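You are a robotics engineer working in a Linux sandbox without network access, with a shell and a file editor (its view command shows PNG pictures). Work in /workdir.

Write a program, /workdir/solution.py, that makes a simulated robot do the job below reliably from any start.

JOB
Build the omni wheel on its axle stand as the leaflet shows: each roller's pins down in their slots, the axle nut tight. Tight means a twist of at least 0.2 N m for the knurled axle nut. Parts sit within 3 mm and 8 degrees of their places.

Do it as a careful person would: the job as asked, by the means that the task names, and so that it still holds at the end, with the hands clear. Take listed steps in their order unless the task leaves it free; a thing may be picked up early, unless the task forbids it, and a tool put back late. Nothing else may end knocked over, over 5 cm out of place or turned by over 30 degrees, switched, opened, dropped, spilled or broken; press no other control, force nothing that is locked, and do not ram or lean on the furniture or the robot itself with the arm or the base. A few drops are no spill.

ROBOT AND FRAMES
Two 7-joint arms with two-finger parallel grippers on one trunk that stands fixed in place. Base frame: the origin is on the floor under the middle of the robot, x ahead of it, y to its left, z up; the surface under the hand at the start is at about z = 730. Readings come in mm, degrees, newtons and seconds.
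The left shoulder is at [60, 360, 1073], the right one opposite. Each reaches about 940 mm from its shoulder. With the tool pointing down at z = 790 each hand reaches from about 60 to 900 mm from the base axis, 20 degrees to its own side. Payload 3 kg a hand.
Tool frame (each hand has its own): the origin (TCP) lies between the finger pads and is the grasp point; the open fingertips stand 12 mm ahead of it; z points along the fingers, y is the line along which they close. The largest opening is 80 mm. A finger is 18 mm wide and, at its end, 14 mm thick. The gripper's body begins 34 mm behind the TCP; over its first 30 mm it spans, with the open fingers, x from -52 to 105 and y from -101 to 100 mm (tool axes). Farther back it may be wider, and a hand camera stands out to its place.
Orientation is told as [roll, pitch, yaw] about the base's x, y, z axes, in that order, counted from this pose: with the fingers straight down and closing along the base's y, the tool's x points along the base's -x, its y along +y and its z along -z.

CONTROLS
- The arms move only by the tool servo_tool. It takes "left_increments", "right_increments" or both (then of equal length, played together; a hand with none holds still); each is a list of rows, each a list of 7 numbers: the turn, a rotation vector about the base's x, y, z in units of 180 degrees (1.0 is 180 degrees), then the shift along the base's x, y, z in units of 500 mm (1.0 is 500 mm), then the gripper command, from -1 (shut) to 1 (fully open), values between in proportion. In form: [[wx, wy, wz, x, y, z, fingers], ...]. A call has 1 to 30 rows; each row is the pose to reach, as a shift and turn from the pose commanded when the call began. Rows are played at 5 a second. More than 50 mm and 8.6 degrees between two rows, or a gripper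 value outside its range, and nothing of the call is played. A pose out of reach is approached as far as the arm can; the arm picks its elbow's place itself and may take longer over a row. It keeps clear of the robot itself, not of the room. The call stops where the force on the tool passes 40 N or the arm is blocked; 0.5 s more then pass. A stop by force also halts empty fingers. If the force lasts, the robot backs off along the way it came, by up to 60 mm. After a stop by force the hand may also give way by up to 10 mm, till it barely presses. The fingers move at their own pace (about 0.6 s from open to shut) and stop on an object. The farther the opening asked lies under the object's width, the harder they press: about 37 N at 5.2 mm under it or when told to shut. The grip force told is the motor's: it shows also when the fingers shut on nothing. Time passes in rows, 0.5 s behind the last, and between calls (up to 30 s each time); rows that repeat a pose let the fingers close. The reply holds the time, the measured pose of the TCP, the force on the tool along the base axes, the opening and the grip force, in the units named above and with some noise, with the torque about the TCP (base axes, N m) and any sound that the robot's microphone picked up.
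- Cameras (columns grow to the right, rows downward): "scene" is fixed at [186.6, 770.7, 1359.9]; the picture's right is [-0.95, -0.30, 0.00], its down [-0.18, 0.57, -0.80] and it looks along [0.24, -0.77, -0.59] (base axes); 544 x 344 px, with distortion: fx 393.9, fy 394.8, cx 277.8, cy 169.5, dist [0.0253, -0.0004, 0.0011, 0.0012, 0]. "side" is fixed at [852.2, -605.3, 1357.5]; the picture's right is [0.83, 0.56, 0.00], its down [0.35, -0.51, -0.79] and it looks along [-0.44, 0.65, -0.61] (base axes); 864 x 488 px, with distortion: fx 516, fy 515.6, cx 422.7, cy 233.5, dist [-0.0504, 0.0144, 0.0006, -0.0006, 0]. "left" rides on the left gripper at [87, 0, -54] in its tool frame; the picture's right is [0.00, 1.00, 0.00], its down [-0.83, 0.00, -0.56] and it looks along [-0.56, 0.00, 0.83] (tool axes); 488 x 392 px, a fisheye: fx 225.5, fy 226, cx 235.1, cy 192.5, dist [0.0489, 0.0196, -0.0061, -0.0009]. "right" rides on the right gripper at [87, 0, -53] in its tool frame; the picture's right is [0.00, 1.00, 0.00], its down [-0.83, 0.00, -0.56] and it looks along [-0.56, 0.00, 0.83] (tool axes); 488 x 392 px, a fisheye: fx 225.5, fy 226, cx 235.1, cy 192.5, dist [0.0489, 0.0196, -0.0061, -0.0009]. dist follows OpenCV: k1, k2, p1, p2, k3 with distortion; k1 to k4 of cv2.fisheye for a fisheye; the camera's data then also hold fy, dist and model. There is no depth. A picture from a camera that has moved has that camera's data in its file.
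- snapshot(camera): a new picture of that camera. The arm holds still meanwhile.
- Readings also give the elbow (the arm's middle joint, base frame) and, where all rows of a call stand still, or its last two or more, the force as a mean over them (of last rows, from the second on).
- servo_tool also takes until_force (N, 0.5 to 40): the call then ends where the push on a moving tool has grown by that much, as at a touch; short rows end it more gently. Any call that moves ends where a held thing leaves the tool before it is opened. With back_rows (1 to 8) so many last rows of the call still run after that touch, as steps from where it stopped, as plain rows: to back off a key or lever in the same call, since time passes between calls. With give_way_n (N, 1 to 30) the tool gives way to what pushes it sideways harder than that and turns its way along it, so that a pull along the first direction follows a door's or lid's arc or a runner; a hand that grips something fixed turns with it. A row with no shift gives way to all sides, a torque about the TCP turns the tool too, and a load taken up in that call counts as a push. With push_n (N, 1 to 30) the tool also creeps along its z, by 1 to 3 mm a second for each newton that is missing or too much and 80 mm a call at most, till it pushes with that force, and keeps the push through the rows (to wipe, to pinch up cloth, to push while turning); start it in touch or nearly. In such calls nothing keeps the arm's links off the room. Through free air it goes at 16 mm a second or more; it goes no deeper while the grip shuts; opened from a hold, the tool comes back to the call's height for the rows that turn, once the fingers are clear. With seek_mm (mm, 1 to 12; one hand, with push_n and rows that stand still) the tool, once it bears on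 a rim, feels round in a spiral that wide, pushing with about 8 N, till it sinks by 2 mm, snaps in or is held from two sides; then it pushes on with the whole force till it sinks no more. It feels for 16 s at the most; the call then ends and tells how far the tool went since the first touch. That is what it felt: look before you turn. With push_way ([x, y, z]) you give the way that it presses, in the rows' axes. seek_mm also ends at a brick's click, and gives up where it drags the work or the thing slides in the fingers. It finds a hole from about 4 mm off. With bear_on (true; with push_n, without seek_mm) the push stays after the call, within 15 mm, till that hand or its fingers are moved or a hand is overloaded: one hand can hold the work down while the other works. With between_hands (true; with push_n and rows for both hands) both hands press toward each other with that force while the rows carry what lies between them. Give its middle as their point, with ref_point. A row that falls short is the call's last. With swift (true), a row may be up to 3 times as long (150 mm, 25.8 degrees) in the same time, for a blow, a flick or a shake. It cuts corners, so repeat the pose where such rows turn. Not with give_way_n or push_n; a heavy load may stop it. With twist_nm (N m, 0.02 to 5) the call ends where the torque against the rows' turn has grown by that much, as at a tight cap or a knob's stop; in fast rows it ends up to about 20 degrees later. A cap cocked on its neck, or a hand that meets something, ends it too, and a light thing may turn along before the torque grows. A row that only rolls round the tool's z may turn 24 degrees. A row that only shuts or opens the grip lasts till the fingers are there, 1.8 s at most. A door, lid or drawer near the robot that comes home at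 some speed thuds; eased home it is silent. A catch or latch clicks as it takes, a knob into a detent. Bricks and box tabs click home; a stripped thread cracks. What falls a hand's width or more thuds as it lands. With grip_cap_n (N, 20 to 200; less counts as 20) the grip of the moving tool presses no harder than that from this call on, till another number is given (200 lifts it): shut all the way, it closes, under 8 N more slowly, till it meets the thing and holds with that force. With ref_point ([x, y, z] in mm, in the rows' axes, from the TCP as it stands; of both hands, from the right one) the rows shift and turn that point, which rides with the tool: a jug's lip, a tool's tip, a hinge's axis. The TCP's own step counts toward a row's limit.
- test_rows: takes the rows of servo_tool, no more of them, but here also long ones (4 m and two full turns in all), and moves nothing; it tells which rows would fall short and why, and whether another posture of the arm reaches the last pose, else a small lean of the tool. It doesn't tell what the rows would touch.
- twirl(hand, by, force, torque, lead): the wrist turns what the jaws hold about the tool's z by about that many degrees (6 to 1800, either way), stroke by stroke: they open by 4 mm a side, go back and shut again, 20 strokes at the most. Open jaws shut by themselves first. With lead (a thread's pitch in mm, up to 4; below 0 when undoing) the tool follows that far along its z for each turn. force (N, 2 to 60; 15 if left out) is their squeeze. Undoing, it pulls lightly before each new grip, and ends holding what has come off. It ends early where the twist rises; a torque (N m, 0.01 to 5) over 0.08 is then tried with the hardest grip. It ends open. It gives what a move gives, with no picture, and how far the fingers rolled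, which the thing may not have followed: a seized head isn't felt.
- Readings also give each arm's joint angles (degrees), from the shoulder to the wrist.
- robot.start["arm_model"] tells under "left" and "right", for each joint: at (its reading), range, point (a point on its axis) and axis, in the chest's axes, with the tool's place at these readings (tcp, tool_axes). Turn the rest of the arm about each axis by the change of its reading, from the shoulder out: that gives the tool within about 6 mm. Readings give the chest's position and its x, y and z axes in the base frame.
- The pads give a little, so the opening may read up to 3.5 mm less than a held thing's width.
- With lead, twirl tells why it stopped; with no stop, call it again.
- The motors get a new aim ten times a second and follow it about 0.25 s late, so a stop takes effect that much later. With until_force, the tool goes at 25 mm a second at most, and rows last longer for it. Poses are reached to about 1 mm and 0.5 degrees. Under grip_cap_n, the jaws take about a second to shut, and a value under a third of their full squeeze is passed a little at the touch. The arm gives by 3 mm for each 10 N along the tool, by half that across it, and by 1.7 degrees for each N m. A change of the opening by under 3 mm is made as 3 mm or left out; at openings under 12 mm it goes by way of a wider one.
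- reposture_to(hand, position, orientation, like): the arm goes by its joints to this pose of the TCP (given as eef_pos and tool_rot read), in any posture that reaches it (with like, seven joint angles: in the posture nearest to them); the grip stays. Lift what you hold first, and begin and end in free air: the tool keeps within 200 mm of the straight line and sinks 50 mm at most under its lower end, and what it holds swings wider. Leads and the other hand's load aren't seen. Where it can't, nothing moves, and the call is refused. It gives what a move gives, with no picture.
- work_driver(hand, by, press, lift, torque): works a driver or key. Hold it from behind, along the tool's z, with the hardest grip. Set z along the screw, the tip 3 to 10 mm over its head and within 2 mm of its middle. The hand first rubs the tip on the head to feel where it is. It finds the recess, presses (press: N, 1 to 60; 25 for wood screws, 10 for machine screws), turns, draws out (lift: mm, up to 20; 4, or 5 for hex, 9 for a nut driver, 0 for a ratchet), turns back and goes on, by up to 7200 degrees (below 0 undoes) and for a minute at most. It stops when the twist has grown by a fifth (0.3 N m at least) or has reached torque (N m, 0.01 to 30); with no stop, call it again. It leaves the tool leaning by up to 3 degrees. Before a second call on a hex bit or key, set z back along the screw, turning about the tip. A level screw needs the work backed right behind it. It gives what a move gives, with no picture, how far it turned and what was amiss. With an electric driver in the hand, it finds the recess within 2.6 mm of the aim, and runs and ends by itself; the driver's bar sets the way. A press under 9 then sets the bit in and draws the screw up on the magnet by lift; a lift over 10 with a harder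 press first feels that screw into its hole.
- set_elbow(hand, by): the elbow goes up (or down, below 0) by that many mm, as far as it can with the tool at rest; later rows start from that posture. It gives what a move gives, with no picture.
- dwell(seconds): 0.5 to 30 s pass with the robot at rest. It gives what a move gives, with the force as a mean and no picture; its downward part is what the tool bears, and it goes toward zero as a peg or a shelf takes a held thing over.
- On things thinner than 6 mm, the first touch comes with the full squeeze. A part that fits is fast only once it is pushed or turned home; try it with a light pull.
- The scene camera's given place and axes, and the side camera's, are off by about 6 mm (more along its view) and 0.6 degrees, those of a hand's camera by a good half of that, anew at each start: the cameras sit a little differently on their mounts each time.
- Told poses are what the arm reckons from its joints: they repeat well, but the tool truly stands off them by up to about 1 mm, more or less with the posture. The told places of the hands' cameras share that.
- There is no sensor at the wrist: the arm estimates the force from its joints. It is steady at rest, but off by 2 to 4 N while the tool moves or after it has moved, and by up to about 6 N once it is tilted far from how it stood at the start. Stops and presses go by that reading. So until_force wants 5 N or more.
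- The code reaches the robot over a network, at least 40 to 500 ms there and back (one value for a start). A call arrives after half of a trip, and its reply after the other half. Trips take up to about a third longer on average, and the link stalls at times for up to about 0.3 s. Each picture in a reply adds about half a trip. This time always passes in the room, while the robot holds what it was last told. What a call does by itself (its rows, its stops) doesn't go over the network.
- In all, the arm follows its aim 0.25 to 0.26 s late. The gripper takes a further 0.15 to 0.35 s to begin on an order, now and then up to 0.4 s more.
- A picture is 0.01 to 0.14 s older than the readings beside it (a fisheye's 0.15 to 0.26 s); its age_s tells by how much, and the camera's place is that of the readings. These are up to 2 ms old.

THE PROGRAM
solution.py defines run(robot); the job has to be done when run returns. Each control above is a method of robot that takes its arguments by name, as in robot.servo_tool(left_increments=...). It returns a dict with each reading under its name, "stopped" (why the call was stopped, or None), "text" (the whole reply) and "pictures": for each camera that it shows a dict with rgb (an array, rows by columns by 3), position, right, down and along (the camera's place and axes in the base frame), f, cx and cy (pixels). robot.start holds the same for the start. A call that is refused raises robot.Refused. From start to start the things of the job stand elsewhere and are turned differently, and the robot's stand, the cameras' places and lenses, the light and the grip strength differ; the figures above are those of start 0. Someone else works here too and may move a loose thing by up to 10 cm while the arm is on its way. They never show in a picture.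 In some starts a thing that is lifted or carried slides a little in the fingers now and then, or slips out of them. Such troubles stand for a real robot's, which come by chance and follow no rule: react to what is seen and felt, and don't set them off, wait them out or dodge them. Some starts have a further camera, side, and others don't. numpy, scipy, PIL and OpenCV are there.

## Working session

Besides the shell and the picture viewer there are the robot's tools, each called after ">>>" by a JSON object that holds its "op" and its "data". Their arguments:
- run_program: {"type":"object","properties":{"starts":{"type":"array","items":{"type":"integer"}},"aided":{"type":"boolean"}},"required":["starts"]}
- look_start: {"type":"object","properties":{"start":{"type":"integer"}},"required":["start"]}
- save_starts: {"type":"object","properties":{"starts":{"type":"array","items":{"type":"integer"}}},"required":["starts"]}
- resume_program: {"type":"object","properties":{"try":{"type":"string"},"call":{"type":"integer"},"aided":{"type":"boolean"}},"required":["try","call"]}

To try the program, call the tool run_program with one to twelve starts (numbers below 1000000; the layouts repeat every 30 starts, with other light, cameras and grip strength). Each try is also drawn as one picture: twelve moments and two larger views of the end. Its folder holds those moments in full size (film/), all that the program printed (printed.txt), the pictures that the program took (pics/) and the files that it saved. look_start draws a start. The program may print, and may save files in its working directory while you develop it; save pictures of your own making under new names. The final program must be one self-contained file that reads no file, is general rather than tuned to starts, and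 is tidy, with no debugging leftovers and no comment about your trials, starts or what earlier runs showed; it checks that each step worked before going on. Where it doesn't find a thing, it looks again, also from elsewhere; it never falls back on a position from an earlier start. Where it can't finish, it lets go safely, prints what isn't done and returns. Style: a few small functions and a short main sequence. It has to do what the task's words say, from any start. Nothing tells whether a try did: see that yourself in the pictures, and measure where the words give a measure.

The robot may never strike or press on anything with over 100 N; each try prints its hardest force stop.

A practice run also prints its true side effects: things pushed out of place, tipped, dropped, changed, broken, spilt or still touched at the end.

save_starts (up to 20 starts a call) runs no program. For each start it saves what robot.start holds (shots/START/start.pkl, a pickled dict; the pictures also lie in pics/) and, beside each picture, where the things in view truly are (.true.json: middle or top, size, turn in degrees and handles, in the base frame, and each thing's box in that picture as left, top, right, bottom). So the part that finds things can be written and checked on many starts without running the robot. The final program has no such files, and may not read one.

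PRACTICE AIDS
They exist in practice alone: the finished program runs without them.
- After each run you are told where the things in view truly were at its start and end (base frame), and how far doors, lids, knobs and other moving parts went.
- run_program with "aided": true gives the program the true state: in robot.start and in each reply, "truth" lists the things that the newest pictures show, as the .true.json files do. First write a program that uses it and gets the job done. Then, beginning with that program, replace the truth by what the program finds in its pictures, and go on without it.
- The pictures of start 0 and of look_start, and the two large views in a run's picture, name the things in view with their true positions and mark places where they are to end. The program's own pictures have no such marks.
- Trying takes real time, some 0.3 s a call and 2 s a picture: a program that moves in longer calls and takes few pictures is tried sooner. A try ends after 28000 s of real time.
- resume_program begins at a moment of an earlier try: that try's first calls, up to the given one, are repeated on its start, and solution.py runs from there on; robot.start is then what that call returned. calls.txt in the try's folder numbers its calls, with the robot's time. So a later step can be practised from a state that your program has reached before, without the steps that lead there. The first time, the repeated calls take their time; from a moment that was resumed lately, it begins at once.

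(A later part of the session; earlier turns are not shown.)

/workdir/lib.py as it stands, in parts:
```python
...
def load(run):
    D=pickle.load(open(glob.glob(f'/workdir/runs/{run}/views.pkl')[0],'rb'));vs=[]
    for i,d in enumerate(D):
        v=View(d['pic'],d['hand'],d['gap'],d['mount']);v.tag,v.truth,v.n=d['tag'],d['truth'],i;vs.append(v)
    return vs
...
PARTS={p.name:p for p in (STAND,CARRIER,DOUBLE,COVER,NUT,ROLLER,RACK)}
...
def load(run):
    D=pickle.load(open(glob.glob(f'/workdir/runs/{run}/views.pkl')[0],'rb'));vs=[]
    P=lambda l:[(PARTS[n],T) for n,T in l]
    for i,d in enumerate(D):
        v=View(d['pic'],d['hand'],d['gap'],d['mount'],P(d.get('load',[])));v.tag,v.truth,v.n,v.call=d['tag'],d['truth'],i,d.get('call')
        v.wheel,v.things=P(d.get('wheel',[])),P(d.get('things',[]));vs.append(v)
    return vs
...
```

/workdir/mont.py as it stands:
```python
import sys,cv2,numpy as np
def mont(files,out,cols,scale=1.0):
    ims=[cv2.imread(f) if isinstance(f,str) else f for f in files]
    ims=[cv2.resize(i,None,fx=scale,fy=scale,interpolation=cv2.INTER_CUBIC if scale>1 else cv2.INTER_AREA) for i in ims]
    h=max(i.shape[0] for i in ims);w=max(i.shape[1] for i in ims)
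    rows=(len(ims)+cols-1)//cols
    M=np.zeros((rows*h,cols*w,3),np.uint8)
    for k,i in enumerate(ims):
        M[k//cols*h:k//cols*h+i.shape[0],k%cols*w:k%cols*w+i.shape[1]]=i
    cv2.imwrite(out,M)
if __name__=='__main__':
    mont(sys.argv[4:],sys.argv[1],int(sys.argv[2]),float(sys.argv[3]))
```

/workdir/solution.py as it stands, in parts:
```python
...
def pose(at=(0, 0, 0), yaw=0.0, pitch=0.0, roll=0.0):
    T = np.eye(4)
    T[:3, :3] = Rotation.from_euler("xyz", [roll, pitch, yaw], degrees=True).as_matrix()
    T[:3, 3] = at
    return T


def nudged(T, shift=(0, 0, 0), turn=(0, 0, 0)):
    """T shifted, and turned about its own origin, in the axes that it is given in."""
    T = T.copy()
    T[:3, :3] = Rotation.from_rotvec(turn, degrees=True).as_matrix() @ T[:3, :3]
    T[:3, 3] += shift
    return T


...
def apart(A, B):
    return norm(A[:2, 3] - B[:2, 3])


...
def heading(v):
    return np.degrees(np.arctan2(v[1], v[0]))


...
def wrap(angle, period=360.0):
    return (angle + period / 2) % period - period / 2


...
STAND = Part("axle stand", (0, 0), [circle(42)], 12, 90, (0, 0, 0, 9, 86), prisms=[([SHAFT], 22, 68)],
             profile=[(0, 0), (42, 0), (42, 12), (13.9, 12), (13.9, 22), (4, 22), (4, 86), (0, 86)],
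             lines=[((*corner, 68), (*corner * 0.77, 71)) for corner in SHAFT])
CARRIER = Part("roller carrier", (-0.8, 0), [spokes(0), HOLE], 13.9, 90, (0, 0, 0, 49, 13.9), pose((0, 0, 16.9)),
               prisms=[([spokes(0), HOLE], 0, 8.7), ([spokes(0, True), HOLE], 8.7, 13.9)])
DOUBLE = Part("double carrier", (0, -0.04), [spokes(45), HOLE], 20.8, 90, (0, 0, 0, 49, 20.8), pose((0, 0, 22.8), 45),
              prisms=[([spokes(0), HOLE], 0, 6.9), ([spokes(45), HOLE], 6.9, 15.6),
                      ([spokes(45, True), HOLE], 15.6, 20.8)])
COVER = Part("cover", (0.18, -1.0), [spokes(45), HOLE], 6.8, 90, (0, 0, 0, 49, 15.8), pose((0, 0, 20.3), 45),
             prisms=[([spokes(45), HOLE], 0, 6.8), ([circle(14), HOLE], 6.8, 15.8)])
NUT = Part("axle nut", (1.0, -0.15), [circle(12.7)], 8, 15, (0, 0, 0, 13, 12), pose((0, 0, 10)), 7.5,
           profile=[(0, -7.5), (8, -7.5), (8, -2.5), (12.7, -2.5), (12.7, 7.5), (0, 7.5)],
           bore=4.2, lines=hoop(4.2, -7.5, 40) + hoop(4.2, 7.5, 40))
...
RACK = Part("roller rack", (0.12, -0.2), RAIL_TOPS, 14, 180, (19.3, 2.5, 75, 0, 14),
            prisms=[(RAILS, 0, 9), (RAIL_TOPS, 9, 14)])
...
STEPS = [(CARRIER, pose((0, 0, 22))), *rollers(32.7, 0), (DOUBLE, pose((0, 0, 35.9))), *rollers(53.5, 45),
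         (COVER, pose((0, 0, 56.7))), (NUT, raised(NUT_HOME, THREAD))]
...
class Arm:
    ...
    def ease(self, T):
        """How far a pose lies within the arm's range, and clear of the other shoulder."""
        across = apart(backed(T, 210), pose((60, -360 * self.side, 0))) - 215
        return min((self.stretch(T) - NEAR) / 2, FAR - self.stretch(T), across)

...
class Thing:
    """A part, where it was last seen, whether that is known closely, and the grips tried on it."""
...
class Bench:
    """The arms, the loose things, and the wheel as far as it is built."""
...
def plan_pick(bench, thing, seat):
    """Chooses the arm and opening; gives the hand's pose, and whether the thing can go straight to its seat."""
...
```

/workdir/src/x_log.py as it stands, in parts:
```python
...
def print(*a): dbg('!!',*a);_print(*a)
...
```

>>> {"op": "run_program", "data": {"starts": [1003,1006,1008,1011,1012,1013,1021,1022,1009,1010,1014,1016], "aided": false}}

```text
start 1003: the program ran to its end; ended at 996 s after 589 calls; force stops 0; side effects: none; picture: runs/031_start1003/film.png
truly, at the start (base frame, mm): axle stand middle [511.0, 99.0, 785.0], turned 67.0 degrees; roller carrier middle [704.0, 67.0, 749.0], turned -109.0 degrees; double carrier middle [464.0, 242.0, 752.0], turned 109.0 degrees; spoked cover middle [709.0, 264.0, 750.0], turned 15.0 degrees; rubber roller middle [492.0, -74.0, 753.0], turned -91.0 degrees; rubber roller middle [491.0, -116.0, 753.0], turned -91.0 degrees; rubber roller middle [490.0, -158.0, 753.0], turned -91.0 degrees; rubber roller middle [489.0, -200.0, 753.0], turned -91.0 degrees; rubber roller middle [591.0, -76.0, 753.0], turned -91.0 degrees; rubber roller middle [591.0, -118.0, 753.0], turned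 -91.0 degrees; rubber roller middle [590.0, -160.0, 753.0], turned -91.0 degrees; rubber roller middle [589.0, -202.0, 753.0], turned -91.0 degrees; knurled axle nut middle [426.0, 0.0, 749.0], turned -176.0 degrees; servo horn pack middle [620.0, 520.0, 738.0], turned -12.0 degrees; blue project board middle [569.0, 65.0, 743.0], turned -91.0 degrees; brown mailer right inner wall middle [547.0, 616.0, 731.0], turned to 0.0 degrees (shut 90.0, open 0.0)
truly, at the end (base frame, mm): axle stand middle [509.0, 98.0, 785.0], turned 39.0 degrees; roller carrier middle [508.0, 98.0, 771.0], turned -140.0 degrees; double carrier middle [508.0, 98.0, 788.0], turned 40.0 degrees; spoked cover middle [508.0, 98.0, 807.0], turned -50.0 degrees; rubber roller middle [538.0, 123.0, 774.0], turned -140.0 degrees; rubber roller middle [478.0, 73.0, 774.0], turned -140.0 degrees; rubber roller middle [511.0, 137.0, 795.0], turned -95.0 degrees; rubber roller middle [505.0, 59.0, 795.0], turned -95.0 degrees; rubber roller middle [483.0, 128.0, 774.0], turned -50.0 degrees; rubber roller middle [534.0, 68.0, 774.0], turned 130.0 degrees; rubber roller middle [469.0, 101.0, 795.0], turned -5.0 degrees; rubber roller middle [547.0, 95.0, 795.0], turned -5.0 degrees; knurled axle nut middle [509.0, 98.0, 822.0], turned 105.0 degrees; brown mailer right front ear middle [460.0, 695.0, 731.0], turned to -0.0 degrees (shut 90.0, open 0.0); brown mailer right inner wall middle [547.0, 616.0, 731.0], turned to 0.0 degrees (shut 90.0, open 0.0); brown mailer right wall top middle [547.0, 650.0, 731.0], turned to 0.0 degrees (shut 90.0, open 0.0)
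truly, parts that move: brown mailer right inner wall turns from 90 (shut) to 0 (open) degrees: 0 at the start, 0 to 0 on the way, 0 at the end; brown mailer right front ear turns from 90 (shut) to 0 (open) degrees: -0 at the start, -0 to -0 on the way, -0 at the end; brown mailer right wall top turns from 90 (shut) to 0 (open) degrees: 0 at the start, 0 to 0 on the way, 0 at the end
The wheel is built and its nut is tight.

start 1006: the program ran to its end; ended at 978 s after 662 calls; force stops 0; side effects: none; picture: runs/031_start1006/film.png
truly, at the start (base frame, mm): axle stand middle [408.0, 133.0, 785.0], turned -179.0 degrees; roller carrier middle [348.0, 253.0, 749.0], turned -171.0 degrees; double carrier middle [516.0, 386.0, 752.0], turned 50.0 degrees; spoked cover middle [580.0, 180.0, 750.0], turned -155.0 degrees; rubber roller middle [398.0, 3.0, 753.0], turned -94.0 degrees; rubber roller middle [395.0, -39.0, 753.0], turned -94.0 degrees; rubber roller middle [393.0, -81.0, 753.0], turned -94.0 degrees; rubber roller middle [390.0, -122.0, 753.0], turned -94.0 degrees; rubber roller middle [498.0, -4.0, 753.0], turned -94.0 degrees; rubber roller middle [495.0, -45.0, 753.0], turned -94.0 degrees; rubber roller middle [492.0, -87.0, 753.0], turned -94.0 degrees; rubber roller middle [490.0, -129.0, 753.0], turned -94.0 degrees; knurled axle nut middle [399.0, -235.0, 737.0], turned -90.0 degrees; blue project board middle [483.0, 138.0, 743.0], turned -94.0 degrees; omni wheel leaflet middle [817.0, 81.0, 863.0], turned -86.0 degrees; servo horn pack middle [520.0, 570.0, 738.0], turned -12.0 degrees
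truly, at the end (base frame, mm): axle stand middle [409.0, 134.0, 785.0], turned 161.0 degrees; roller carrier middle [410.0, 134.0, 771.0], turned -109.0 degrees; double carrier middle [410.0, 134.0, 788.0], turned -19.0 degrees; spoked cover middle [410.0, 134.0, 807.0], turned 161.0 degrees; rubber roller middle [447.0, 121.0, 774.0], turned -19.0 degrees; rubber roller middle [373.0, 147.0, 774.0], turned 161.0 degrees; rubber roller middle [446.0, 151.0, 795.0], turned -155.0 degrees; rubber roller middle [375.0, 116.0, 795.0], turned 26.0 degrees; rubber roller middle [423.0, 171.0, 774.0], turned -109.0 degrees; rubber roller middle [396.0, 97.0, 774.0], turned -109.0 degrees; rubber roller middle [393.0, 169.0, 795.0], turned -64.0 degrees; rubber roller middle [427.0, 98.0, 795.0], turned -64.0 degrees; knurled axle nut middle [409.0, 134.0, 822.0], turned -46.0 degrees; brown mailer right inner wall middle [447.0, 666.0, 731.0], turned to 0.0 degrees (shut 90.0, open 0.0); brown mailer right wall top middle [447.0, 700.0, 731.0], turned to 0.0 degrees (shut 90.0, open 0.0); servo horn pack middle [520.0, 570.0, 738.0], turned -12.0 degrees
truly, parts that move: brown mailer right inner wall turns from 90 (shut) to 0 (open) degrees: 0 at the start, 0 to 0 on the way, 0 at the end; brown mailer right wall top turns from 90 (shut) to 0 (open) degrees: 0 at the start, 0 to 0 on the way, 0 at the end
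mounting the roller: it slipped out of the fingers
mounting the roller: it slipped out of the fingers
The wheel is built and its nut is tight.

start 1008: the program ran to its end; ended at 1183 s after 690 calls; force stops 0; side effects: none; picture: runs/031_start1008/film.png
truly, at the start (base frame, mm): axle stand middle [560.0, 52.0, 785.0], turned 29.0 degrees; roller carrier middle [603.0, 395.0, 749.0], turned -159.0 degrees; double carrier middle [694.0, 109.0, 752.0], turned -105.0 degrees; spoked cover middle [443.0, 290.0, 750.0], turned -134.0 degrees; rubber roller middle [500.0, -36.0, 753.0], turned -90.0 degrees; rubber roller middle [500.0, -78.0, 753.0], turned -90.0 degrees; rubber roller middle [500.0, -120.0, 753.0], turned -90.0 degrees; rubber roller middle [499.0, -162.0, 753.0], turned -90.0 degrees; rubber roller middle [600.0, -37.0, 753.0], turned -90.0 degrees; rubber roller middle [600.0, -79.0, 753.0], turned -90.0 degrees; rubber roller middle [600.0, -121.0, 753.0], turned -90.0 degrees; rubber roller middle [599.0, -163.0, 753.0], turned -90.0 degrees; knurled axle nut middle [406.0, 142.0, 741.0], turned 124.0 degrees; blue project board middle [576.0, 104.0, 743.0], turned -90.0 degrees
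truly, at the end (base frame, mm): axle stand middle [552.0, 57.0, 785.0], turned -26.0 degrees; roller carrier middle [551.0, 57.0, 771.0], turned 65.0 degrees; double carrier middle [552.0, 57.0, 788.0], turned -116.0 degrees; spoked cover middle [552.0, 57.0, 807.0], turned 154.0 degrees; rubber roller middle [568.0, 93.0, 774.0], turned -116.0 degrees; rubber roller middle [534.0, 22.0, 774.0], turned -115.0 degrees; rubber roller middle [538.0, 95.0, 795.0], turned -71.0 degrees; rubber roller middle [564.0, 20.0, 795.0], turned 109.0 degrees; rubber roller middle [587.0, 41.0, 774.0], turned -26.0 degrees; rubber roller middle [516.0, 75.0, 774.0], turned 154.0 degrees; rubber roller middle [588.0, 71.0, 795.0], turned -161.0 degrees; rubber roller middle [514.0, 45.0, 795.0], turned -161.0 degrees; knurled axle nut middle [552.0, 57.0, 822.0], turned 89.0 degrees; brown mailer right inner wall middle [547.0, 716.0, 731.0], turned to 0.0 degrees (shut 90.0, open 0.0); brown mailer right front ear middle [460.0, 795.0, 731.0], turned to -0.0 degrees (shut 90.0, open 0.0); brown mailer right wall top middle [547.0, 750.0, 731.0], turned to 0.0 degrees (shut 90.0, open 0.0)
truly, parts that move: brown mailer right inner wall turns from 90 (shut) to 0 (open) degrees: 0 at the start, 0 to 0 on the way, 0 at the end; brown mailer right front ear turns from 90 (shut) to 0 (open) degrees: -0 at the start, -0 to -0 on the way, -0 at the end; brown mailer right wall top turns from 90 (shut) to 0 (open) degrees: 0 at the start, 0 to 0 on the way, 0 at the end
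mounting the roller: it has shifted in the fingers
The wheel is built and its nut is tight.

start 1011: the program ran to its end; ended at 1156 s after 648 calls; force stops 0; side effects: none; picture: runs/031_start1011/film.png
truly, at the start (base frame, mm): axle stand middle [460.0, 81.0, 785.0], turned 77.0 degrees; roller carrier middle [327.0, 75.0, 749.0], turned -46.0 degrees; double carrier middle [363.0, 408.0, 752.0], turned -26.0 degrees; spoked cover middle [396.0, 225.0, 750.0], turned -53.0 degrees; rubber roller middle [355.0, -51.0, 753.0], turned -90.0 degrees; rubber roller middle [355.0, -93.0, 753.0], turned -90.0 degrees; rubber roller middle [355.0, -135.0, 753.0], turned -90.0 degrees; rubber roller middle [355.0, -177.0, 753.0], turned -90.0 degrees; rubber roller middle [455.0, -51.0, 753.0], turned -90.0 degrees; rubber roller middle [455.0, -93.0, 753.0], turned -90.0 degrees; rubber roller middle [455.0, -135.0, 753.0], turned -90.0 degrees; rubber roller middle [455.0, -177.0, 753.0], turned -90.0 degrees; knurled axle nut middle [578.0, 139.0, 749.0], turned -100.0 degrees; omni wheel leaflet middle [742.0, 156.0, 863.0], turned -86.0 degrees; servo horn pack middle [470.0, 520.0, 738.0], turned -12.0 degrees; boxed gyro board middle [550.0, 585.0, 738.0], turned -96.0 degrees
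truly, at the end (base frame, mm): axle stand middle [457.0, 85.0, 785.0], turned 23.0 degrees; roller carrier middle [457.0, 85.0, 771.0], turned -158.0 degrees; double carrier middle [457.0, 85.0, 788.0], turned -68.0 degrees; spoked cover middle [457.0, 85.0, 807.0], turned -68.0 degrees; rubber roller middle [442.0, 121.0, 774.0], turned 112.0 degrees; rubber roller middle [471.0, 48.0, 774.0], turned -68.0 degrees; rubber roller middle [421.0, 100.0, 795.0], turned -23.0 degrees; rubber roller middle [493.0, 70.0, 795.0], turned 157.0 degrees; rubber roller middle [493.0, 99.0, 774.0], turned -158.0 degrees; rubber roller middle [420.0, 70.0, 774.0], turned -158.0 degrees; rubber roller middle [472.0, 121.0, 795.0], turned -113.0 degrees; rubber roller middle [441.0, 49.0, 795.0], turned -113.0 degrees; knurled axle nut middle [457.0, 85.0, 822.0], turned -75.0 degrees; brown mailer right inner wall middle [397.0, 616.0, 731.0], turned to 0.0 degrees (shut 90.0, open 0.0); brown mailer right wall top middle [397.0, 650.0, 731.0], turned to 0.0 degrees (shut 90.0, open 0.0); brown mailer right outer wall middle [397.0, 685.0, 731.0], turned to -0.0 degrees (shut 90.0, open 0.0)
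truly, parts that move: brown mailer right inner wall turns from 90 (shut) to 0 (open) degrees: 0 at the start, 0 to 0 on the way, 0 at the end; brown mailer right wall top turns from 90 (shut) to 0 (open) degrees: 0 at the start, 0 to 0 on the way, 0 at the end; brown mailer right outer wall turns from 90 (shut) to 0 (open) degrees: -0 at the start, -0 to -0 on the way, -0 at the end
mounting the double carrier: stopped in row 12 (left hand): the arm was blocked (arm near the robot's body); the commanded pose is now the measured one
The wheel is built and its nut is tight.

start 1012: the program ran to its end; ended at 1012 s after 613 calls; force stops 0; side effects: none; picture: runs/031_start1012/film.png
truly, at the start (base frame, mm): axle stand middle [421.0, 23.0, 785.0], turned -107.0 degrees; roller carrier middle [292.0, 51.0, 749.0], turned -174.0 degrees; double carrier middle [356.0, 297.0, 752.0], turned 91.0 degrees; spoked cover middle [530.0, 165.0, 750.0], turned 124.0 degrees; rubber roller middle [361.0, -91.0, 753.0], turned -87.0 degrees; rubber roller middle [363.0, -133.0, 753.0], turned -87.0 degrees; rubber roller middle [365.0, -175.0, 753.0], turned -87.0 degrees; rubber roller middle [366.0, -217.0, 753.0], turned -87.0 degrees; rubber roller middle [461.0, -86.0, 753.0], turned -87.0 degrees; rubber roller middle [463.0, -128.0, 753.0], turned -87.0 degrees; rubber roller middle [465.0, -170.0, 753.0], turned -87.0 degrees; rubber roller middle [466.0, -212.0, 753.0], turned -87.0 degrees; knurled axle nut middle [358.0, 159.0, 749.0], turned -155.0 degrees; omni wheel leaflet middle [738.0, 110.0, 863.0], turned -95.0 degrees; blue project board middle [430.0, 53.0, 743.0], turned -87.0 degrees; servo horn pack middle [470.0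, 470.0, 738.0], turned -12.0 degrees
truly, at the end (base frame, mm): axle stand middle [421.0, 28.0, 785.0], turned -126.0 degrees; roller carrier middle [420.0, 28.0, 771.0], turned -125.0 degrees; double carrier middle [420.0, 28.0, 788.0], turned -35.0 degrees; spoked cover middle [420.0, 28.0, 807.0], turned 55.0 degrees; rubber roller middle [388.0, 51.0, 774.0], turned 145.0 degrees; rubber roller middle [453.0, 5.0, 774.0], turned -35.0 degrees; rubber roller middle [382.0, 21.0, 795.0], turned -170.0 degrees; rubber roller middle [459.0, 35.0, 795.0], turned -170.0 degrees; rubber roller middle [443.0, 60.0, 774.0], turned -125.0 degrees; rubber roller middle [397.0, -4.0, 774.0], turned -125.0 degrees; rubber roller middle [414.0, 67.0, 795.0], turned -80.0 degrees; rubber roller middle [427.0, -11.0, 795.0], turned -80.0 degrees; knurled axle nut middle [421.0, 28.0, 822.0], turned -79.0 degrees; brown mailer right outer wall middle [397.0, 635.0, 731.0], turned to -0.0 degrees (shut 90.0, open 0.0); brown mailer right wall top middle [397.0, 600.0, 731.0], turned to 0.0 degrees (shut 90.0, open 0.0); brown mailer right inner wall middle [397.0, 566.0, 731.0], turned to 0.0 degrees (shut 90.0, open 0.0)
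truly, parts that move: brown mailer right inner wall turns from 90 (shut) to 0 (open) degrees: 0 at the start, 0 to 0 on the way, 0 at the end; brown mailer right wall top turns from 90 (shut) to 0 (open) degrees: 0 at the start, 0 to 0 on the way, 0 at the end; brown mailer right outer wall turns from 90 (shut) to 0 (open) degrees: -0 at the start, -0 to -0 on the way, -0 at the end
The wheel is built and its nut is tight.

start 1013: the program ran to its end; ended at 865 s after 570 calls; force stops 0; side effects: none; picture: runs/031_start1013/film.png
truly, at the start (base frame, mm): axle stand middle [359.0, 42.0, 785.0], turned -32.0 degrees; roller carrier middle [355.0, 236.0, 749.0], turned -83.0 degrees; double carrier middle [557.0, 210.0, 752.0], turned -93.0 degrees; spoked cover middle [511.0, 65.0, 750.0], turned -96.0 degrees; rubber roller middle [348.0, -39.0, 753.0], turned -91.0 degrees; rubber roller middle [347.0, -81.0, 753.0], turned -91.0 degrees; rubber roller middle [346.0, -123.0, 753.0], turned -91.0 degrees; rubber roller middle [345.0, -165.0, 753.0], turned -91.0 degrees; rubber roller middle [448.0, -42.0, 753.0], turned -91.0 degrees; rubber roller middle [447.0, -84.0, 753.0], turned -91.0 degrees; rubber roller middle [446.0, -126.0, 753.0], turned -91.0 degrees; rubber roller middle [445.0, -168.0, 753.0], turned -91.0 degrees; knurled axle nut middle [344.0, 145.0, 749.0], turned -146.0 degrees; blue project board middle [427.0, 99.0, 743.0], turned -91.0 degrees; omni wheel leaflet middle [760.0, 210.0, 863.0], turned -100.0 degrees; red plug middle [584.0, -560.0, 735.0], turned 90.0 degrees
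truly, at the end (base frame, mm): axle stand middle [405.0, 65.0, 785.0], turned -35.0 degrees; roller carrier middle [405.0, 64.0, 771.0], turned -124.0 degrees; double carrier middle [405.0, 64.0, 788.0], turned -124.0 degrees; spoked cover middle [511.0, 65.0, 750.0], turned -96.0 degrees; rubber roller middle [372.0, 86.0, 774.0], turned 146.0 degrees; rubber roller middle [437.0, 42.0, 774.0], turned 146.0 degrees; rubber roller middle [366.0, 57.0, 795.0], turned 11.0 degrees; rubber roller middle [443.0, 72.0, 795.0], turned -169.0 degrees; rubber roller middle [427.0, 97.0, 774.0], turned 56.0 degrees; rubber roller middle [383.0, 31.0, 774.0], turned -123.0 degrees; rubber roller middle [397.0, 103.0, 795.0], turned -79.0 degrees; rubber roller middle [412.0, 26.0, 795.0], turned -79.0 degrees; knurled axle nut middle [344.0, 145.0, 749.0], turned -146.0 degrees; servo horn pack middle [470.0, 620.0, 738.0], turned -12.0 degrees; brown mailer right inner wall middle [397.0, 716.0, 731.0], turned to 0.0 degrees (shut 90.0, open 0.0); boxed gyro board middle [550.0, 685.0, 738.0], turned -96.0 degrees
truly, parts that move: brown mailer right inner wall turns from 90 (shut) to 0 (open) degrees: 0 at the start, 0 to 0 on the way, 0 at the end
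mounting the roller: it slipped out of the fingers
mounting the roller: it slipped out of the fingers
mounting the cover: there is no room to take it
mounting the cover: there is no room to take it
mounting the cover: there is no room to take it
mounting the cover: there is no room to take it
mounting the cover: there is no room to take it
mounting the cover: there is no room to take it
mounting the cover: there is no room to take it
mounting the cover: there is no room to take it
mounting the cover: there is no room to take it
mounting the cover: there is no room to take it
Stopped: mounting the cover keeps failing. Not mounted: cover, axle nut.

start 1021: the program ran to its end; ended at 1067 s after 585 calls; force stops 0; side effects: none; picture: runs/031_start1021/film.png
truly, at the start (base frame, mm): axle stand middle [466.0, -21.0, 785.0], turned -31.0 degrees; roller carrier middle [496.0, 293.0, 749.0], turned 76.0 degrees; double carrier middle [670.0, 296.0, 752.0], turned 53.0 degrees; spoked cover middle [697.0, 138.0, 750.0], turned 53.0 degrees; rubber roller middle [518.0, -131.0, 753.0], turned -90.0 degrees; rubber roller middle [518.0, -173.0, 753.0], turned -90.0 degrees; rubber roller middle [518.0, -215.0, 753.0], turned -90.0 degrees; rubber roller middle [517.0, -257.0, 753.0], turned -90.0 degrees; rubber roller middle [618.0, -131.0, 753.0], turned -90.0 degrees; rubber roller middle [618.0, -173.0, 753.0], turned -90.0 degrees; rubber roller middle [618.0, -215.0, 753.0], turned -90.0 degrees; rubber roller middle [617.0, -257.0, 753.0], turned -90.0 degrees; knurled axle nut middle [606.0, -350.0, 737.0], turned -54.0 degrees; blue project board middle [594.0, 9.0, 743.0], turned -90.0 degrees
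truly, at the end (base frame, mm): axle stand middle [508.0, -63.0, 785.0], turned -90.0 degrees; roller carrier middle [508.0, -63.0, 771.0], turned 0.0 degrees; double carrier middle [508.0, -63.0, 788.0], turned -91.0 degrees; spoked cover middle [508.0, -63.0, 807.0], turned -91.0 degrees; rubber roller middle [547.0, -64.0, 774.0], turned 179.0 degrees; rubber roller middle [508.0, -24.0, 774.0], turned 90.0 degrees; rubber roller middle [507.0, -103.0, 774.0], turned -90.0 degrees; rubber roller middle [480.0, -92.0, 795.0], turned -136.0 degrees; rubber roller middle [468.0, -64.0, 774.0], turned 179.0 degrees; rubber roller middle [536.0, -36.0, 795.0], turned -136.0 degrees; rubber roller middle [480.0, -36.0, 795.0], turned 134.0 degrees; rubber roller middle [535.0, -92.0, 795.0], turned -46.0 degrees; knurled axle nut middle [508.0, -63.0, 822.0], turned -167.0 degrees; brown mailer right front ear middle [460.0, 645.0, 731.0], turned to -0.0 degrees (shut 90.0, open 0.0); brown mailer right outer wall middle [547.0, 635.0, 731.0], turned to -0.0 degrees (shut 90.0, open 0.0); brown mailer right wall top middle [547.0, 600.0, 731.0], turned to 0.0 degrees (shut 90.0, open 0.0)
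truly, parts that move: brown mailer right inner wall turns from 90 (shut) to 0 (open) degrees: 0 at the start, 0 to 0 on the way, 0 at the end; brown mailer right front ear turns from 90 (shut) to 0 (open) degrees: -0 at the start, -0 to -0 on the way, -0 at the end; brown mailer right outer wall turns from 90 (shut) to 0 (open) degrees: -0 at the start, -0 to -0 on the way, -0 at the end; brown mailer right wall top turns from 90 (shut) to 0 (open) degrees: 0 at the start, 0 to 0 on the way, 0 at the end
The wheel is built and its nut is tight.

start 1022: the program ran to its end; ended at 1208 s after 780 calls; force stops 0; side effects: none; picture: runs/031_start1022/film.png
truly, at the start (base frame, mm): axle stand middle [343.0, 326.0, 785.0], turned 10.0 degrees; roller carrier middle [491.0, 197.0, 749.0], turned 172.0 degrees; double carrier middle [478.0, 400.0, 752.0], turned -170.0 degrees; spoked cover middle [610.0, 298.0, 750.0], turned -84.0 degrees; rubber roller middle [403.0, -52.0, 753.0], turned -90.0 degrees; rubber roller middle [402.0, -94.0, 753.0], turned -90.0 degrees; rubber roller middle [402.0, -136.0, 753.0], turned -90.0 degrees; rubber roller middle [402.0, -178.0, 753.0], turned -90.0 degrees; rubber roller middle [503.0, -52.0, 753.0], turned -90.0 degrees; rubber roller middle [502.0, -94.0, 753.0], turned -90.0 degrees; rubber roller middle [502.0, -136.0, 753.0], turned -90.0 degrees; rubber roller middle [502.0, -178.0, 753.0], turned -90.0 degrees; knurled axle nut middle [635.0, 181.0, 749.0], turned -147.0 degrees; servo horn pack middle [520.0, 570.0, 738.0], turned -12.0 degrees; brown mailer right inner wall middle [447.0, 666.0, 731.0], turned to 0.0 degrees (shut 90.0, open 0.0); blue project board middle [479.0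, 88.0, 743.0], turned -90.0 degrees
truly, at the end (base frame, mm): axle stand middle [337.0, 330.0, 785.0], turned -113.0 degrees; roller carrier middle [337.0, 331.0, 771.0], turned 67.0 degrees; double carrier middle [337.0, 331.0, 788.0], turned 157.0 degrees; spoked cover middle [337.0, 331.0, 807.0], turned -113.0 degrees; rubber roller middle [321.0, 295.0, 774.0], turned -113.0 degrees; rubber roller middle [352.0, 368.0, 774.0], turned 68.0 degrees; rubber roller middle [352.0, 295.0, 795.0], turned 112.0 degrees; rubber roller middle [322.0, 368.0, 795.0], turned 112.0 degrees; rubber roller middle [373.0, 316.0, 774.0], turned 157.0 degrees; rubber roller middle [301.0, 346.0, 774.0], turned 157.0 degrees; rubber roller middle [373.0, 346.0, 795.0], turned -158.0 degrees; rubber roller middle [300.0, 316.0, 795.0], turned -158.0 degrees; knurled axle nut middle [337.0, 330.0, 822.0], turned 86.0 degrees; brown mailer right inner wall middle [447.0, 666.0, 731.0], turned to 0.0 degrees (shut 90.0, open 0.0); brown mailer right wall top middle [447.0, 700.0, 731.0], turned to 0.0 degrees (shut 90.0, open 0.0); servo horn pack middle [520.0, 570.0, 738.0], turned -12.0 degrees
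truly, parts that move: brown mailer right inner wall turns from 90 (shut) to 0 (open) degrees: 0 at the start, 0 to 0 on the way, 0 at the end; brown mailer right wall top turns from 90 (shut) to 0 (open) degrees: 0 at the start, 0 to 0 on the way, 0 at the end
mounting the roller: it slipped out of the fingers
mounting the roller: it slipped out of the fingers
mounting the axle nut: it slipped out of the fingers
The wheel is built and its nut is tight.

start 1009: the program ran to its end; ended at 1132 s after 634 calls; force stops 0; side effects: none; picture: runs/031_start1009/film.png
truly, at the start (base frame, mm): axle stand middle [340.0, 67.0, 785.0], turned -110.0 degrees; roller carrier middle [297.0, 269.0, 749.0], turned 63.0 degrees; double carrier middle [377.0, 417.0, 751.0], turned 104.0 degrees; spoked cover middle [565.0, -10.0, 750.0], turned 7.0 degrees; rubber roller middle [368.0, -52.0, 753.0], turned -89.0 degrees; rubber roller middle [369.0, -94.0, 753.0], turned -89.0 degrees; rubber roller middle [370.0, -136.0, 753.0], turned -89.0 degrees; rubber roller middle [370.0, -178.0, 753.0], turned -89.0 degrees; rubber roller middle [468.0, -51.0, 753.0], turned -89.0 degrees; rubber roller middle [469.0, -93.0, 753.0], turned -89.0 degrees; rubber roller middle [470.0, -135.0, 753.0], turned -89.0 degrees; rubber roller middle [470.0, -177.0, 753.0], turned -89.0 degrees; knurled axle nut middle [273.0, -60.0, 740.0], turned -92.0 degrees; omni wheel leaflet middle [762.0, 24.0, 863.0], turned -98.0 degrees; blue project board middle [441.0, 89.0, 743.0], turned -89.0 degrees
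truly, at the end (base frame, mm): axle stand middle [336.0, 74.0, 785.0], turned -159.0 degrees; roller carrier middle [336.0, 75.0, 771.0], turned -69.0 degrees; double carrier middle [336.0, 75.0, 788.0], turned 22.0 degrees; spoked cover middle [336.0, 75.0, 807.0], turned -68.0 degrees; rubber roller middle [350.0, 38.0, 774.0], turned -69.0 degrees; rubber roller middle [372.0, 90.0, 774.0], turned -159.0 degrees; rubber roller middle [372.0, 60.0, 795.0], turned 157.0 degrees; rubber roller middle [299.0, 91.0, 795.0], turned -24.0 degrees; rubber roller middle [321.0, 112.0, 774.0], turned 111.0 degrees; rubber roller middle [299.0, 61.0, 774.0], turned -159.0 degrees; rubber roller middle [351.0, 112.0, 795.0], turned -113.0 degrees; rubber roller middle [320.0, 39.0, 795.0], turned -113.0 degrees; knurled axle nut middle [336.0, 74.0, 822.0], turned 58.0 degrees; brown mailer right inner wall middle [397.0, 616.0, 731.0], turned to 0.0 degrees (shut 90.0, open 0.0); brown mailer right wall top middle [397.0, 650.0, 731.0], turned to 0.0 degrees (shut 90.0, open 0.0); brown mailer right outer wall middle [397.0, 685.0, 731.0], turned to -0.0 degrees (shut 90.0, open 0.0)
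truly, parts that move: brown mailer right inner wall turns from 90 (shut) to 0 (open) degrees: 0 at the start, 0 to 0 on the way, 0 at the end; brown mailer right wall top turns from 90 (shut) to 0 (open) degrees: 0 at the start, 0 to 0 on the way, 0 at the end; brown mailer right outer wall turns from 90 (shut) to 0 (open) degrees: -0 at the start, -0 to -0 on the way, -0 at the end
The wheel is built and its nut is tight.

start 1010: the program ran to its end; ended at 898 s after 599 calls; force stops 0; side effects: none; picture: runs/031_start1010/film.png
truly, at the start (base frame, mm): axle stand middle [294.0, 102.0, 785.0], turned -172.0 degrees; roller carrier middle [363.0, 253.0, 749.0], turned 173.0 degrees; double carrier middle [519.0, 306.0, 752.0], turned -152.0 degrees; spoked cover middle [503.0, 152.0, 750.0], turned -174.0 degrees; rubber roller middle [351.0, 1.0, 753.0], turned -91.0 degrees; rubber roller middle [350.0, -41.0, 753.0], turned -91.0 degrees; rubber roller middle [350.0, -83.0, 753.0], turned -91.0 degrees; rubber roller middle [349.0, -125.0, 753.0], turned -91.0 degrees; rubber roller middle [451.0, 0.0, 753.0], turned -91.0 degrees; rubber roller middle [450.0, -42.0, 753.0], turned -91.0 degrees; rubber roller middle [450.0, -84.0, 753.0], turned -91.0 degrees; rubber roller middle [449.0, -126.0, 753.0], turned -91.0 degrees; knurled axle nut middle [500.0, -117.0, 749.0], turned 14.0 degrees; omni wheel leaflet middle [708.0, 131.0, 863.0], turned -90.0 degrees; blue project board middle [427.0, 140.0, 743.0], turned -91.0 degrees; servo horn pack middle [470.0, 570.0, 738.0], turned -12.0 degrees
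truly, at the end (base frame, mm): axle stand middle [297.0, 97.0, 785.0], turned 133.0 degrees; roller carrier middle [297.0, 97.0, 771.0], turned 132.0 degrees; double carrier middle [297.0, 97.0, 788.0], turned 42.0 degrees; spoked cover middle [297.0, 97.0, 807.0], turned -138.0 degrees; rubber roller middle [324.0, 68.0, 774.0], turned -48.0 degrees; rubber roller middle [327.0, 123.0, 774.0], turned -138.0 degrees; rubber roller middle [268.0, 70.0, 774.0], turned -138.0 degrees; rubber roller middle [299.0, 136.0, 795.0], turned -93.0 degrees; rubber roller middle [271.0, 126.0, 774.0], turned -48.0 degrees; rubber roller middle [337.0, 95.0, 795.0], turned 177.0 degrees; rubber roller middle [258.0, 99.0, 795.0], turned 177.0 degrees; rubber roller middle [295.0, 57.0, 795.0], turned -93.0 degrees; knurled axle nut middle [297.0, 97.0, 822.0], turned 47.0 degrees; servo horn pack middle [470.0, 570.0, 738.0], turned -12.0 degrees; brown mailer right inner wall middle [397.0, 666.0, 731.0], turned to 0.0 degrees (shut 90.0, open 0.0); brown mailer right wall top middle [397.0, 700.0, 731.0], turned to 0.0 degrees (shut 90.0, open 0.0)
truly, parts that move: brown mailer right inner wall turns from 90 (shut) to 0 (open) degrees: 0 at the start, 0 to 0 on the way, 0 at the end; brown mailer right wall top turns from 90 (shut) to 0 (open) degrees: 0 at the start, 0 to 0 on the way, 0 at the end
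mounting the roller: it slipped out of the fingers
The wheel is built and its nut is tight.

start 1014: the program ran to its end; ended at 858 s after 583 calls; force stops 0; side effects: none; picture: runs/031_start1014/film.png
truly, at the start (base frame, mm): axle stand middle [266.0, -27.0, 785.0], turned -94.0 degrees; roller carrier middle [540.0, 246.0, 749.0], turned -3.0 degrees; double carrier middle [417.0, 366.0, 748.0], turned 81.0 degrees; spoked cover middle [554.0, -41.0, 750.0], turned -171.0 degrees; rubber roller middle [343.0, -121.0, 753.0], turned -90.0 degrees; rubber roller middle [343.0, -163.0, 753.0], turned -90.0 degrees; rubber roller middle [344.0, -205.0, 753.0], turned -90.0 degrees; rubber roller middle [344.0, -247.0, 753.0], turned -90.0 degrees; rubber roller middle [443.0, -120.0, 753.0], turned -90.0 degrees; rubber roller middle [443.0, -162.0, 753.0], turned -90.0 degrees; rubber roller middle [444.0, -204.0, 753.0], turned -90.0 degrees; rubber roller middle [444.0, -246.0, 753.0], turned -90.0 degrees; knurled axle nut middle [377.0, 244.0, 749.0], turned -14.0 degrees; omni wheel leaflet middle [735.0, 17.0, 863.0], turned -90.0 degrees; blue project board middle [418.0, 20.0, 743.0], turned -90.0 degrees; servo horn pack middle [470.0, 470.0, 738.0], turned -12.0 degrees
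truly, at the end (base frame, mm): axle stand middle [267.0, -28.0, 785.0], turned -117.0 degrees; roller carrier middle [267.0, -28.0, 771.0], turned -117.0 degrees; double carrier middle [267.0, -28.0, 788.0], turned -27.0 degrees; spoked cover middle [267.0, -28.0, 807.0], turned 63.0 degrees; rubber roller middle [303.0, -46.0, 774.0], turned 153.0 degrees; rubber roller middle [286.0, 7.0, 774.0], turned -117.0 degrees; rubber roller middle [232.0, -10.0, 774.0], turned -27.0 degrees; rubber roller middle [256.0, 9.0, 795.0], turned -72.0 degrees; rubber roller middle [250.0, -63.0, 774.0], turned -117.0 degrees; rubber roller middle [305.0, -16.0, 795.0], turned -162.0 degrees; rubber roller middle [230.0, -40.0, 795.0], turned -162.0 degrees; rubber roller middle [280.0, -66.0, 795.0], turned 108.0 degrees; knurled axle nut middle [267.0, -28.0, 822.0], turned -71.0 degrees; brown mailer right outer wall middle [397.0, 635.0, 731.0], turned to -0.0 degrees (shut 90.0, open 0.0); brown mailer right wall top middle [397.0, 600.0, 731.0], turned to 0.0 degrees (shut 90.0, open 0.0); brown mailer right inner wall middle [397.0, 566.0, 731.0], turned to 0.0 degrees (shut 90.0, open 0.0)
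truly, parts that move: brown mailer right wall top turns from 90 (shut) to 0 (open) degrees: 0 at the start, 0 to 0 on the way, 0 at the end; brown mailer right inner wall turns from 90 (shut) to 0 (open) degrees: 0 at the start, 0 to 0 on the way, 0 at the end; brown mailer right outer wall turns from 90 (shut) to 0 (open) degrees: -0 at the start, -0 to -0 on the way, -0 at the end
The wheel is built and its nut is tight.

start 1016: the program ran to its end; ended at 902 s after 573 calls; force stops 0; side effects: none; picture: runs/031_start1016/film.png
truly, at the start (base frame, mm): axle stand middle [600.0, 51.0, 785.0], turned 175.0 degrees; roller carrier middle [470.0, 230.0, 749.0], turned 17.0 degrees; double carrier middle [546.0, 419.0, 749.0], turned -85.0 degrees; spoked cover middle [651.0, 286.0, 750.0], turned -111.0 degrees; rubber roller middle [508.0, -62.0, 753.0], turned -90.0 degrees; rubber roller middle [508.0, -104.0, 753.0], turned -90.0 degrees; rubber roller middle [508.0, -146.0, 753.0], turned -90.0 degrees; rubber roller middle [507.0, -188.0, 753.0], turned -90.0 degrees; rubber roller middle [608.0, -63.0, 753.0], turned -90.0 degrees; rubber roller middle [608.0, -105.0, 753.0], turned -90.0 degrees; rubber roller middle [608.0, -147.0, 753.0], turned -90.0 degrees; rubber roller middle [607.0, -189.0, 753.0], turned -90.0 degrees; knurled axle nut middle [474.0, -4.0, 749.0], turned 166.0 degrees; blue project board middle [584.0, 78.0, 743.0], turned -90.0 degrees; servo horn pack middle [620.0, 520.0, 738.0], turned -12.0 degrees
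truly, at the end (base frame, mm): axle stand middle [598.0, 51.0, 785.0], turned 139.0 degrees; roller carrier middle [598.0, 51.0, 771.0], turned -41.0 degrees; double carrier middle [598.0, 51.0, 788.0], turned -130.0 degrees; spoked cover middle [598.0, 51.0, 807.0], turned -130.0 degrees; rubber roller middle [624.0, 81.0, 774.0], turned -131.0 degrees; rubber roller middle [572.0, 21.0, 774.0], turned -131.0 degrees; rubber roller middle [595.0, 90.0, 795.0], turned -85.0 degrees; rubber roller middle [601.0, 12.0, 795.0], turned -85.0 degrees; rubber roller middle [628.0, 26.0, 774.0], turned -41.0 degrees; rubber roller middle [567.0, 76.0, 774.0], turned 140.0 degrees; rubber roller middle [637.0, 55.0, 795.0], turned -175.0 degrees; rubber roller middle [559.0, 47.0, 795.0], turned -175.0 degrees; knurled axle nut middle [598.0, 51.0, 822.0], turned 100.0 degrees; brown mailer right front ear middle [460.0, 695.0, 731.0], turned to -0.0 degrees (shut 90.0, open 0.0); brown mailer right inner wall middle [547.0, 616.0, 731.0], turned to 0.0 degrees (shut 90.0, open 0.0); brown mailer right wall top middle [547.0, 650.0, 731.0], turned to 0.0 degrees (shut 90.0, open 0.0)
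truly, parts that move: brown mailer right inner wall turns from 90 (shut) to 0 (open) degrees: 0 at the start, 0 to 0 on the way, 0 at the end; brown mailer right front ear turns from 90 (shut) to 0 (open) degrees: -0 at the start, -0 to -0 on the way, -0 at the end; brown mailer right wall top turns from 90 (shut) to 0 (open) degrees: 0 at the start, 0 to 0 on the way, 0 at the end
The wheel is built and its nut is tight.
```

View /workdir/runs/031_start1013/film.png

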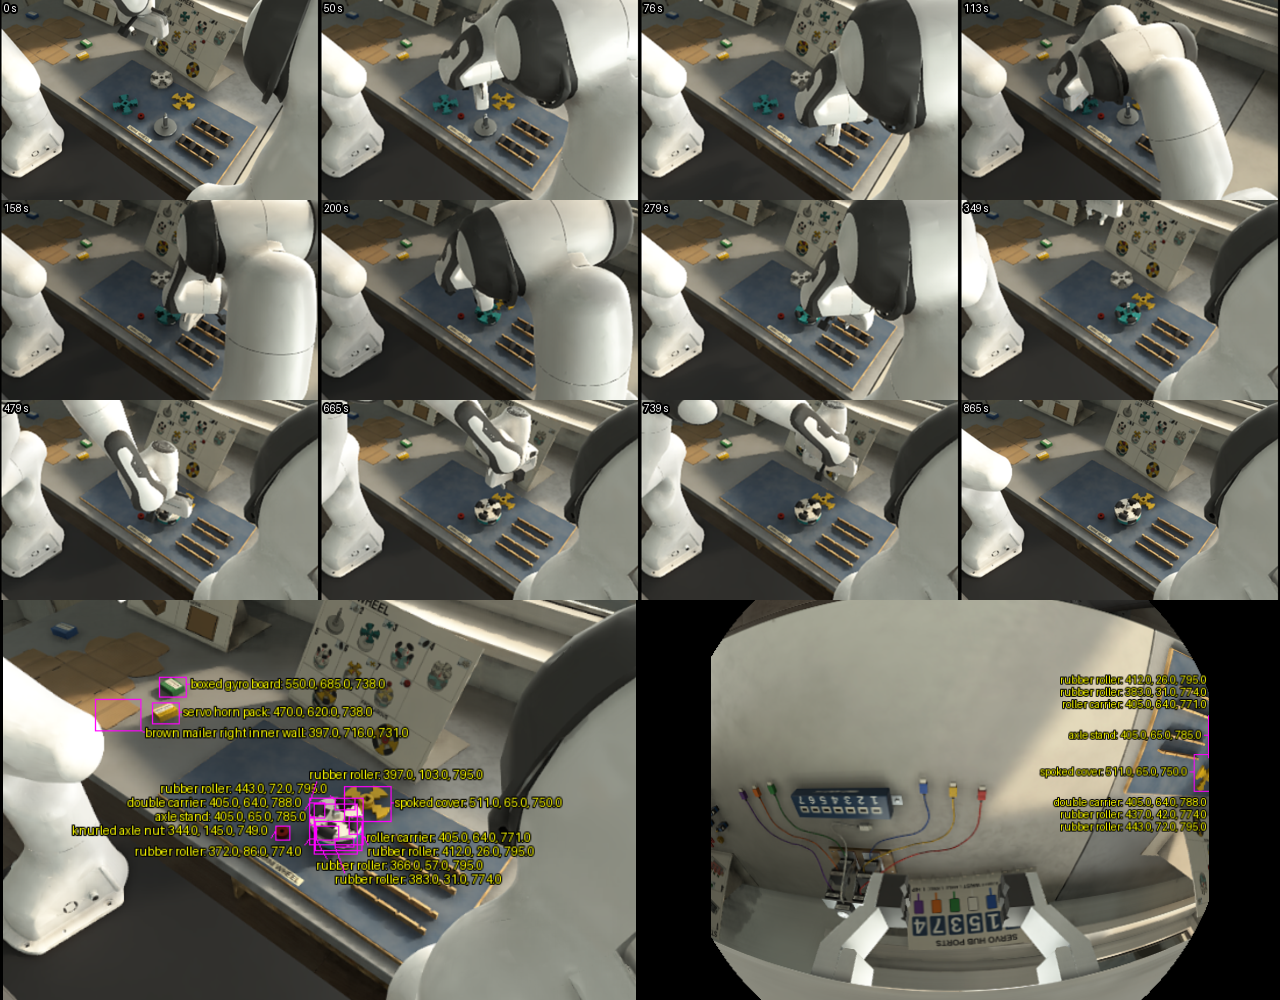

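```bash
cd /workdir && cp solution.py old/solution_031.py && cat > tmc.py <<'E'
from lib import *
import sys,collections
from multiprocessing import Pool
if not os.path.exists('v/lay.pkl'):
    L={}
    for d in sorted(glob.glob('runs/0[2-9][0-9]_*')):
        if not os.path.exists(d+'/views.pkl'): continue
        s=int(''.join(c for c in d.split('start')[1].split('_')[0] if c.isdigit()))%30
        for x in pickle.load(open(d+'/views.pkl','rb')):
            if len(x.get('things',[]))==15: L[s]=x['things'];break
    pickle.dump(L,open('v/lay.pkl','wb'))
L=pickle.load(open('v/lay.pkl','rb'))
class R: start=pickle.load(open('shots/30/start.pkl','rb'))
RAD={STAND:42,CARRIER:49,DOUBLE:49,COVER:49,NUT:13}
def make(s):
    b=Bench(R);b.things=[Thing(PARTS[n],T.copy()) for n,T in L[s]];b.stand=[t for t in b.things if t.part is STAND][0]
    r=[t.T for t in b.things if t.part is RACK];b.board=pose((r[0][:3,3]+r[1][:3,3])/2,wrap(heading(r[0][:,0]),180))@pose((24,203,0))
    return b
def job(k):
    g=np.random.default_rng(k);s=sorted(L)[k%len(L)];b=make(s)
    loose=[t for t in b.things if t.part in RAD]
    for _ in range(300):
        t=g.choice([x for x in loose if x.part in(STAND,COVER,NUT,DOUBLE)]);a=g.uniform(0,6.3);T=nudged(t.T,g.uniform(40,100)*np.array([np.cos(a),np.sin(a),0]),(0,0,g.uniform(-20,20)))
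        p=(inv(b.board)@T)[:2,3]
        if (abs(p)>np.array([160,320])-RAD[t.part]/2).any(): continue
        if any(o is not t and apart(o.T,T)<RAD[o.part]+RAD[t.part]+7 for o in loose): continue
        if any(norm(np.maximum(abs((inv(o.T)@T)[:2,3])-(22,75),0))<RAD[t.part]+7 for o in b.things if o.part is RACK): continue
        t.T=T;break
    bad=[]
    for part,seat in STEPS:
        th=min((x for x in b.things if x.part is part),key=lambda x:apart(x.T,b.stand.T))
        try:
            H,direct=plan_pick(b,th,seat)
            if max(a.ease(pose((b.stand.T@seat)[:3,3]+(0,0,50))) for a in b.arms)<3: bad.append((s,t.part.name,'reach '+part.name,b.stand.T[:2,3].round().tolist()))
        except Mishap: bad.append((s,t.part.name,part.name,round(apart(th.T,b.stand.T))))
        b.things.remove(th);b.built.append((part,seat))
    return bad[:1]
if __name__=='__main__':
    n=int(sys.argv[1]);B=sum(Pool(2).map(job,range(n),4),[]);print(len(L),'layouts',len(B),'of',n);print(sorted(B,key=lambda b:b[2]))
E
time timeout 560 python3 tmc.py 300
```

```text
Traceback (most recent call last):
  File "/workdir/tmc.py", line 13, in <module>
    class R: start=pickle.load(open('shots/30/start.pkl','rb'))
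  File "/workdir/tmc.py", line 13, in R
    class R: start=pickle.load(open('shots/30/start.pkl','rb'))
                               ~~~~^^^^^^^^^^^^^^^^^^^^^^^^^^^
FileNotFoundError: [Errno 2] No such file or directory: 'shots/30/start.pkl'

real	0m6.219s
user	0m1.182s
sys	0m2.993s
```

```bash
cd /workdir && sed -i "s#shots/30/#shots/0/#" tmc.py && time timeout 560 python3 tmc.py 300
```

```text
multiprocessing.pool.RemoteTraceback: 
"""
Traceback (most recent call last):
  File "/workdir/tmc.py", line 33, in job
    H,direct=plan_pick(b,th,seat)
             ~~~~~~~~~^^^^^^^^^^^
  File "/workdir/src/g_work.py", line 50, in plan_pick
    bench.use(arm).opening = opening
    ~~~~~~~~~^^^^^
  File "/workdir/src/f_bench.py", line 31, in use
    self.arm.park()
    ~~~~~~~~~~~~~^^
  File "/workdir/src/e_arm.py", line 137, in park
    self.travel(pose((420, 620 * self.side, 1060)))
    ~~~~~~~~~~~^^^^^^^^^^^^^^^^^^^^^^^^^^^^^^^^^^^^
  File "/workdir/src/e_arm.py", line 83, in travel
    self.move(start, end, T, speed=100 if self.load else 180)
    ~~~~~~~~~^^^^^^^^^^^^^^^^^^^^^^^^^^^^^^^^^^^^^^^^^^^^^^^^
  File "/workdir/src/e_arm.py", line 74, in move
    stopped = self.play(poses)
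  File "/workdir/src/e_arm.py", line 55, in play
    reply = self.robot.servo_tool(**{self.name + "_increments": rows}, **options)
            ^^^^^^^^^^^^^^^^^^^^^
AttributeError: type object 'R' has no attribute 'servo_tool'
"""

The above exception was the direct cause of the following exception:

Traceback (most recent call last):
  File "/workdir/tmc.py", line 39, in <module>
    n=int(sys.argv[1]);B=sum(Pool(2).map(job,range(n),4),[]);print(len(L),'layouts',len(B),'of',n);print(sorted(B,key=lambda b:b[2]))
                             ~~~~~~~~~~~^^^^^^^^^^^^^^^^
AttributeError: type object 'R' has no attribute 'servo_tool'

real	0m7.170s
user	0m12.712s
sys	0m0.121s
```

```bash
cd /workdir && sed -i "s#^RAD=#Arm.park=lambda s:None\nRAD=#" tmc.py && time OMP_NUM_THREADS=1 timeout 560 python3 tmc.py 300
```

```text
27 layouts 2 of 300
[(16, 'cover', 'cover', 100), (24, 'axle stand', 'roller', 74)]
real	2m54.935s
user	5m36.957s
sys	0m0.193s
```

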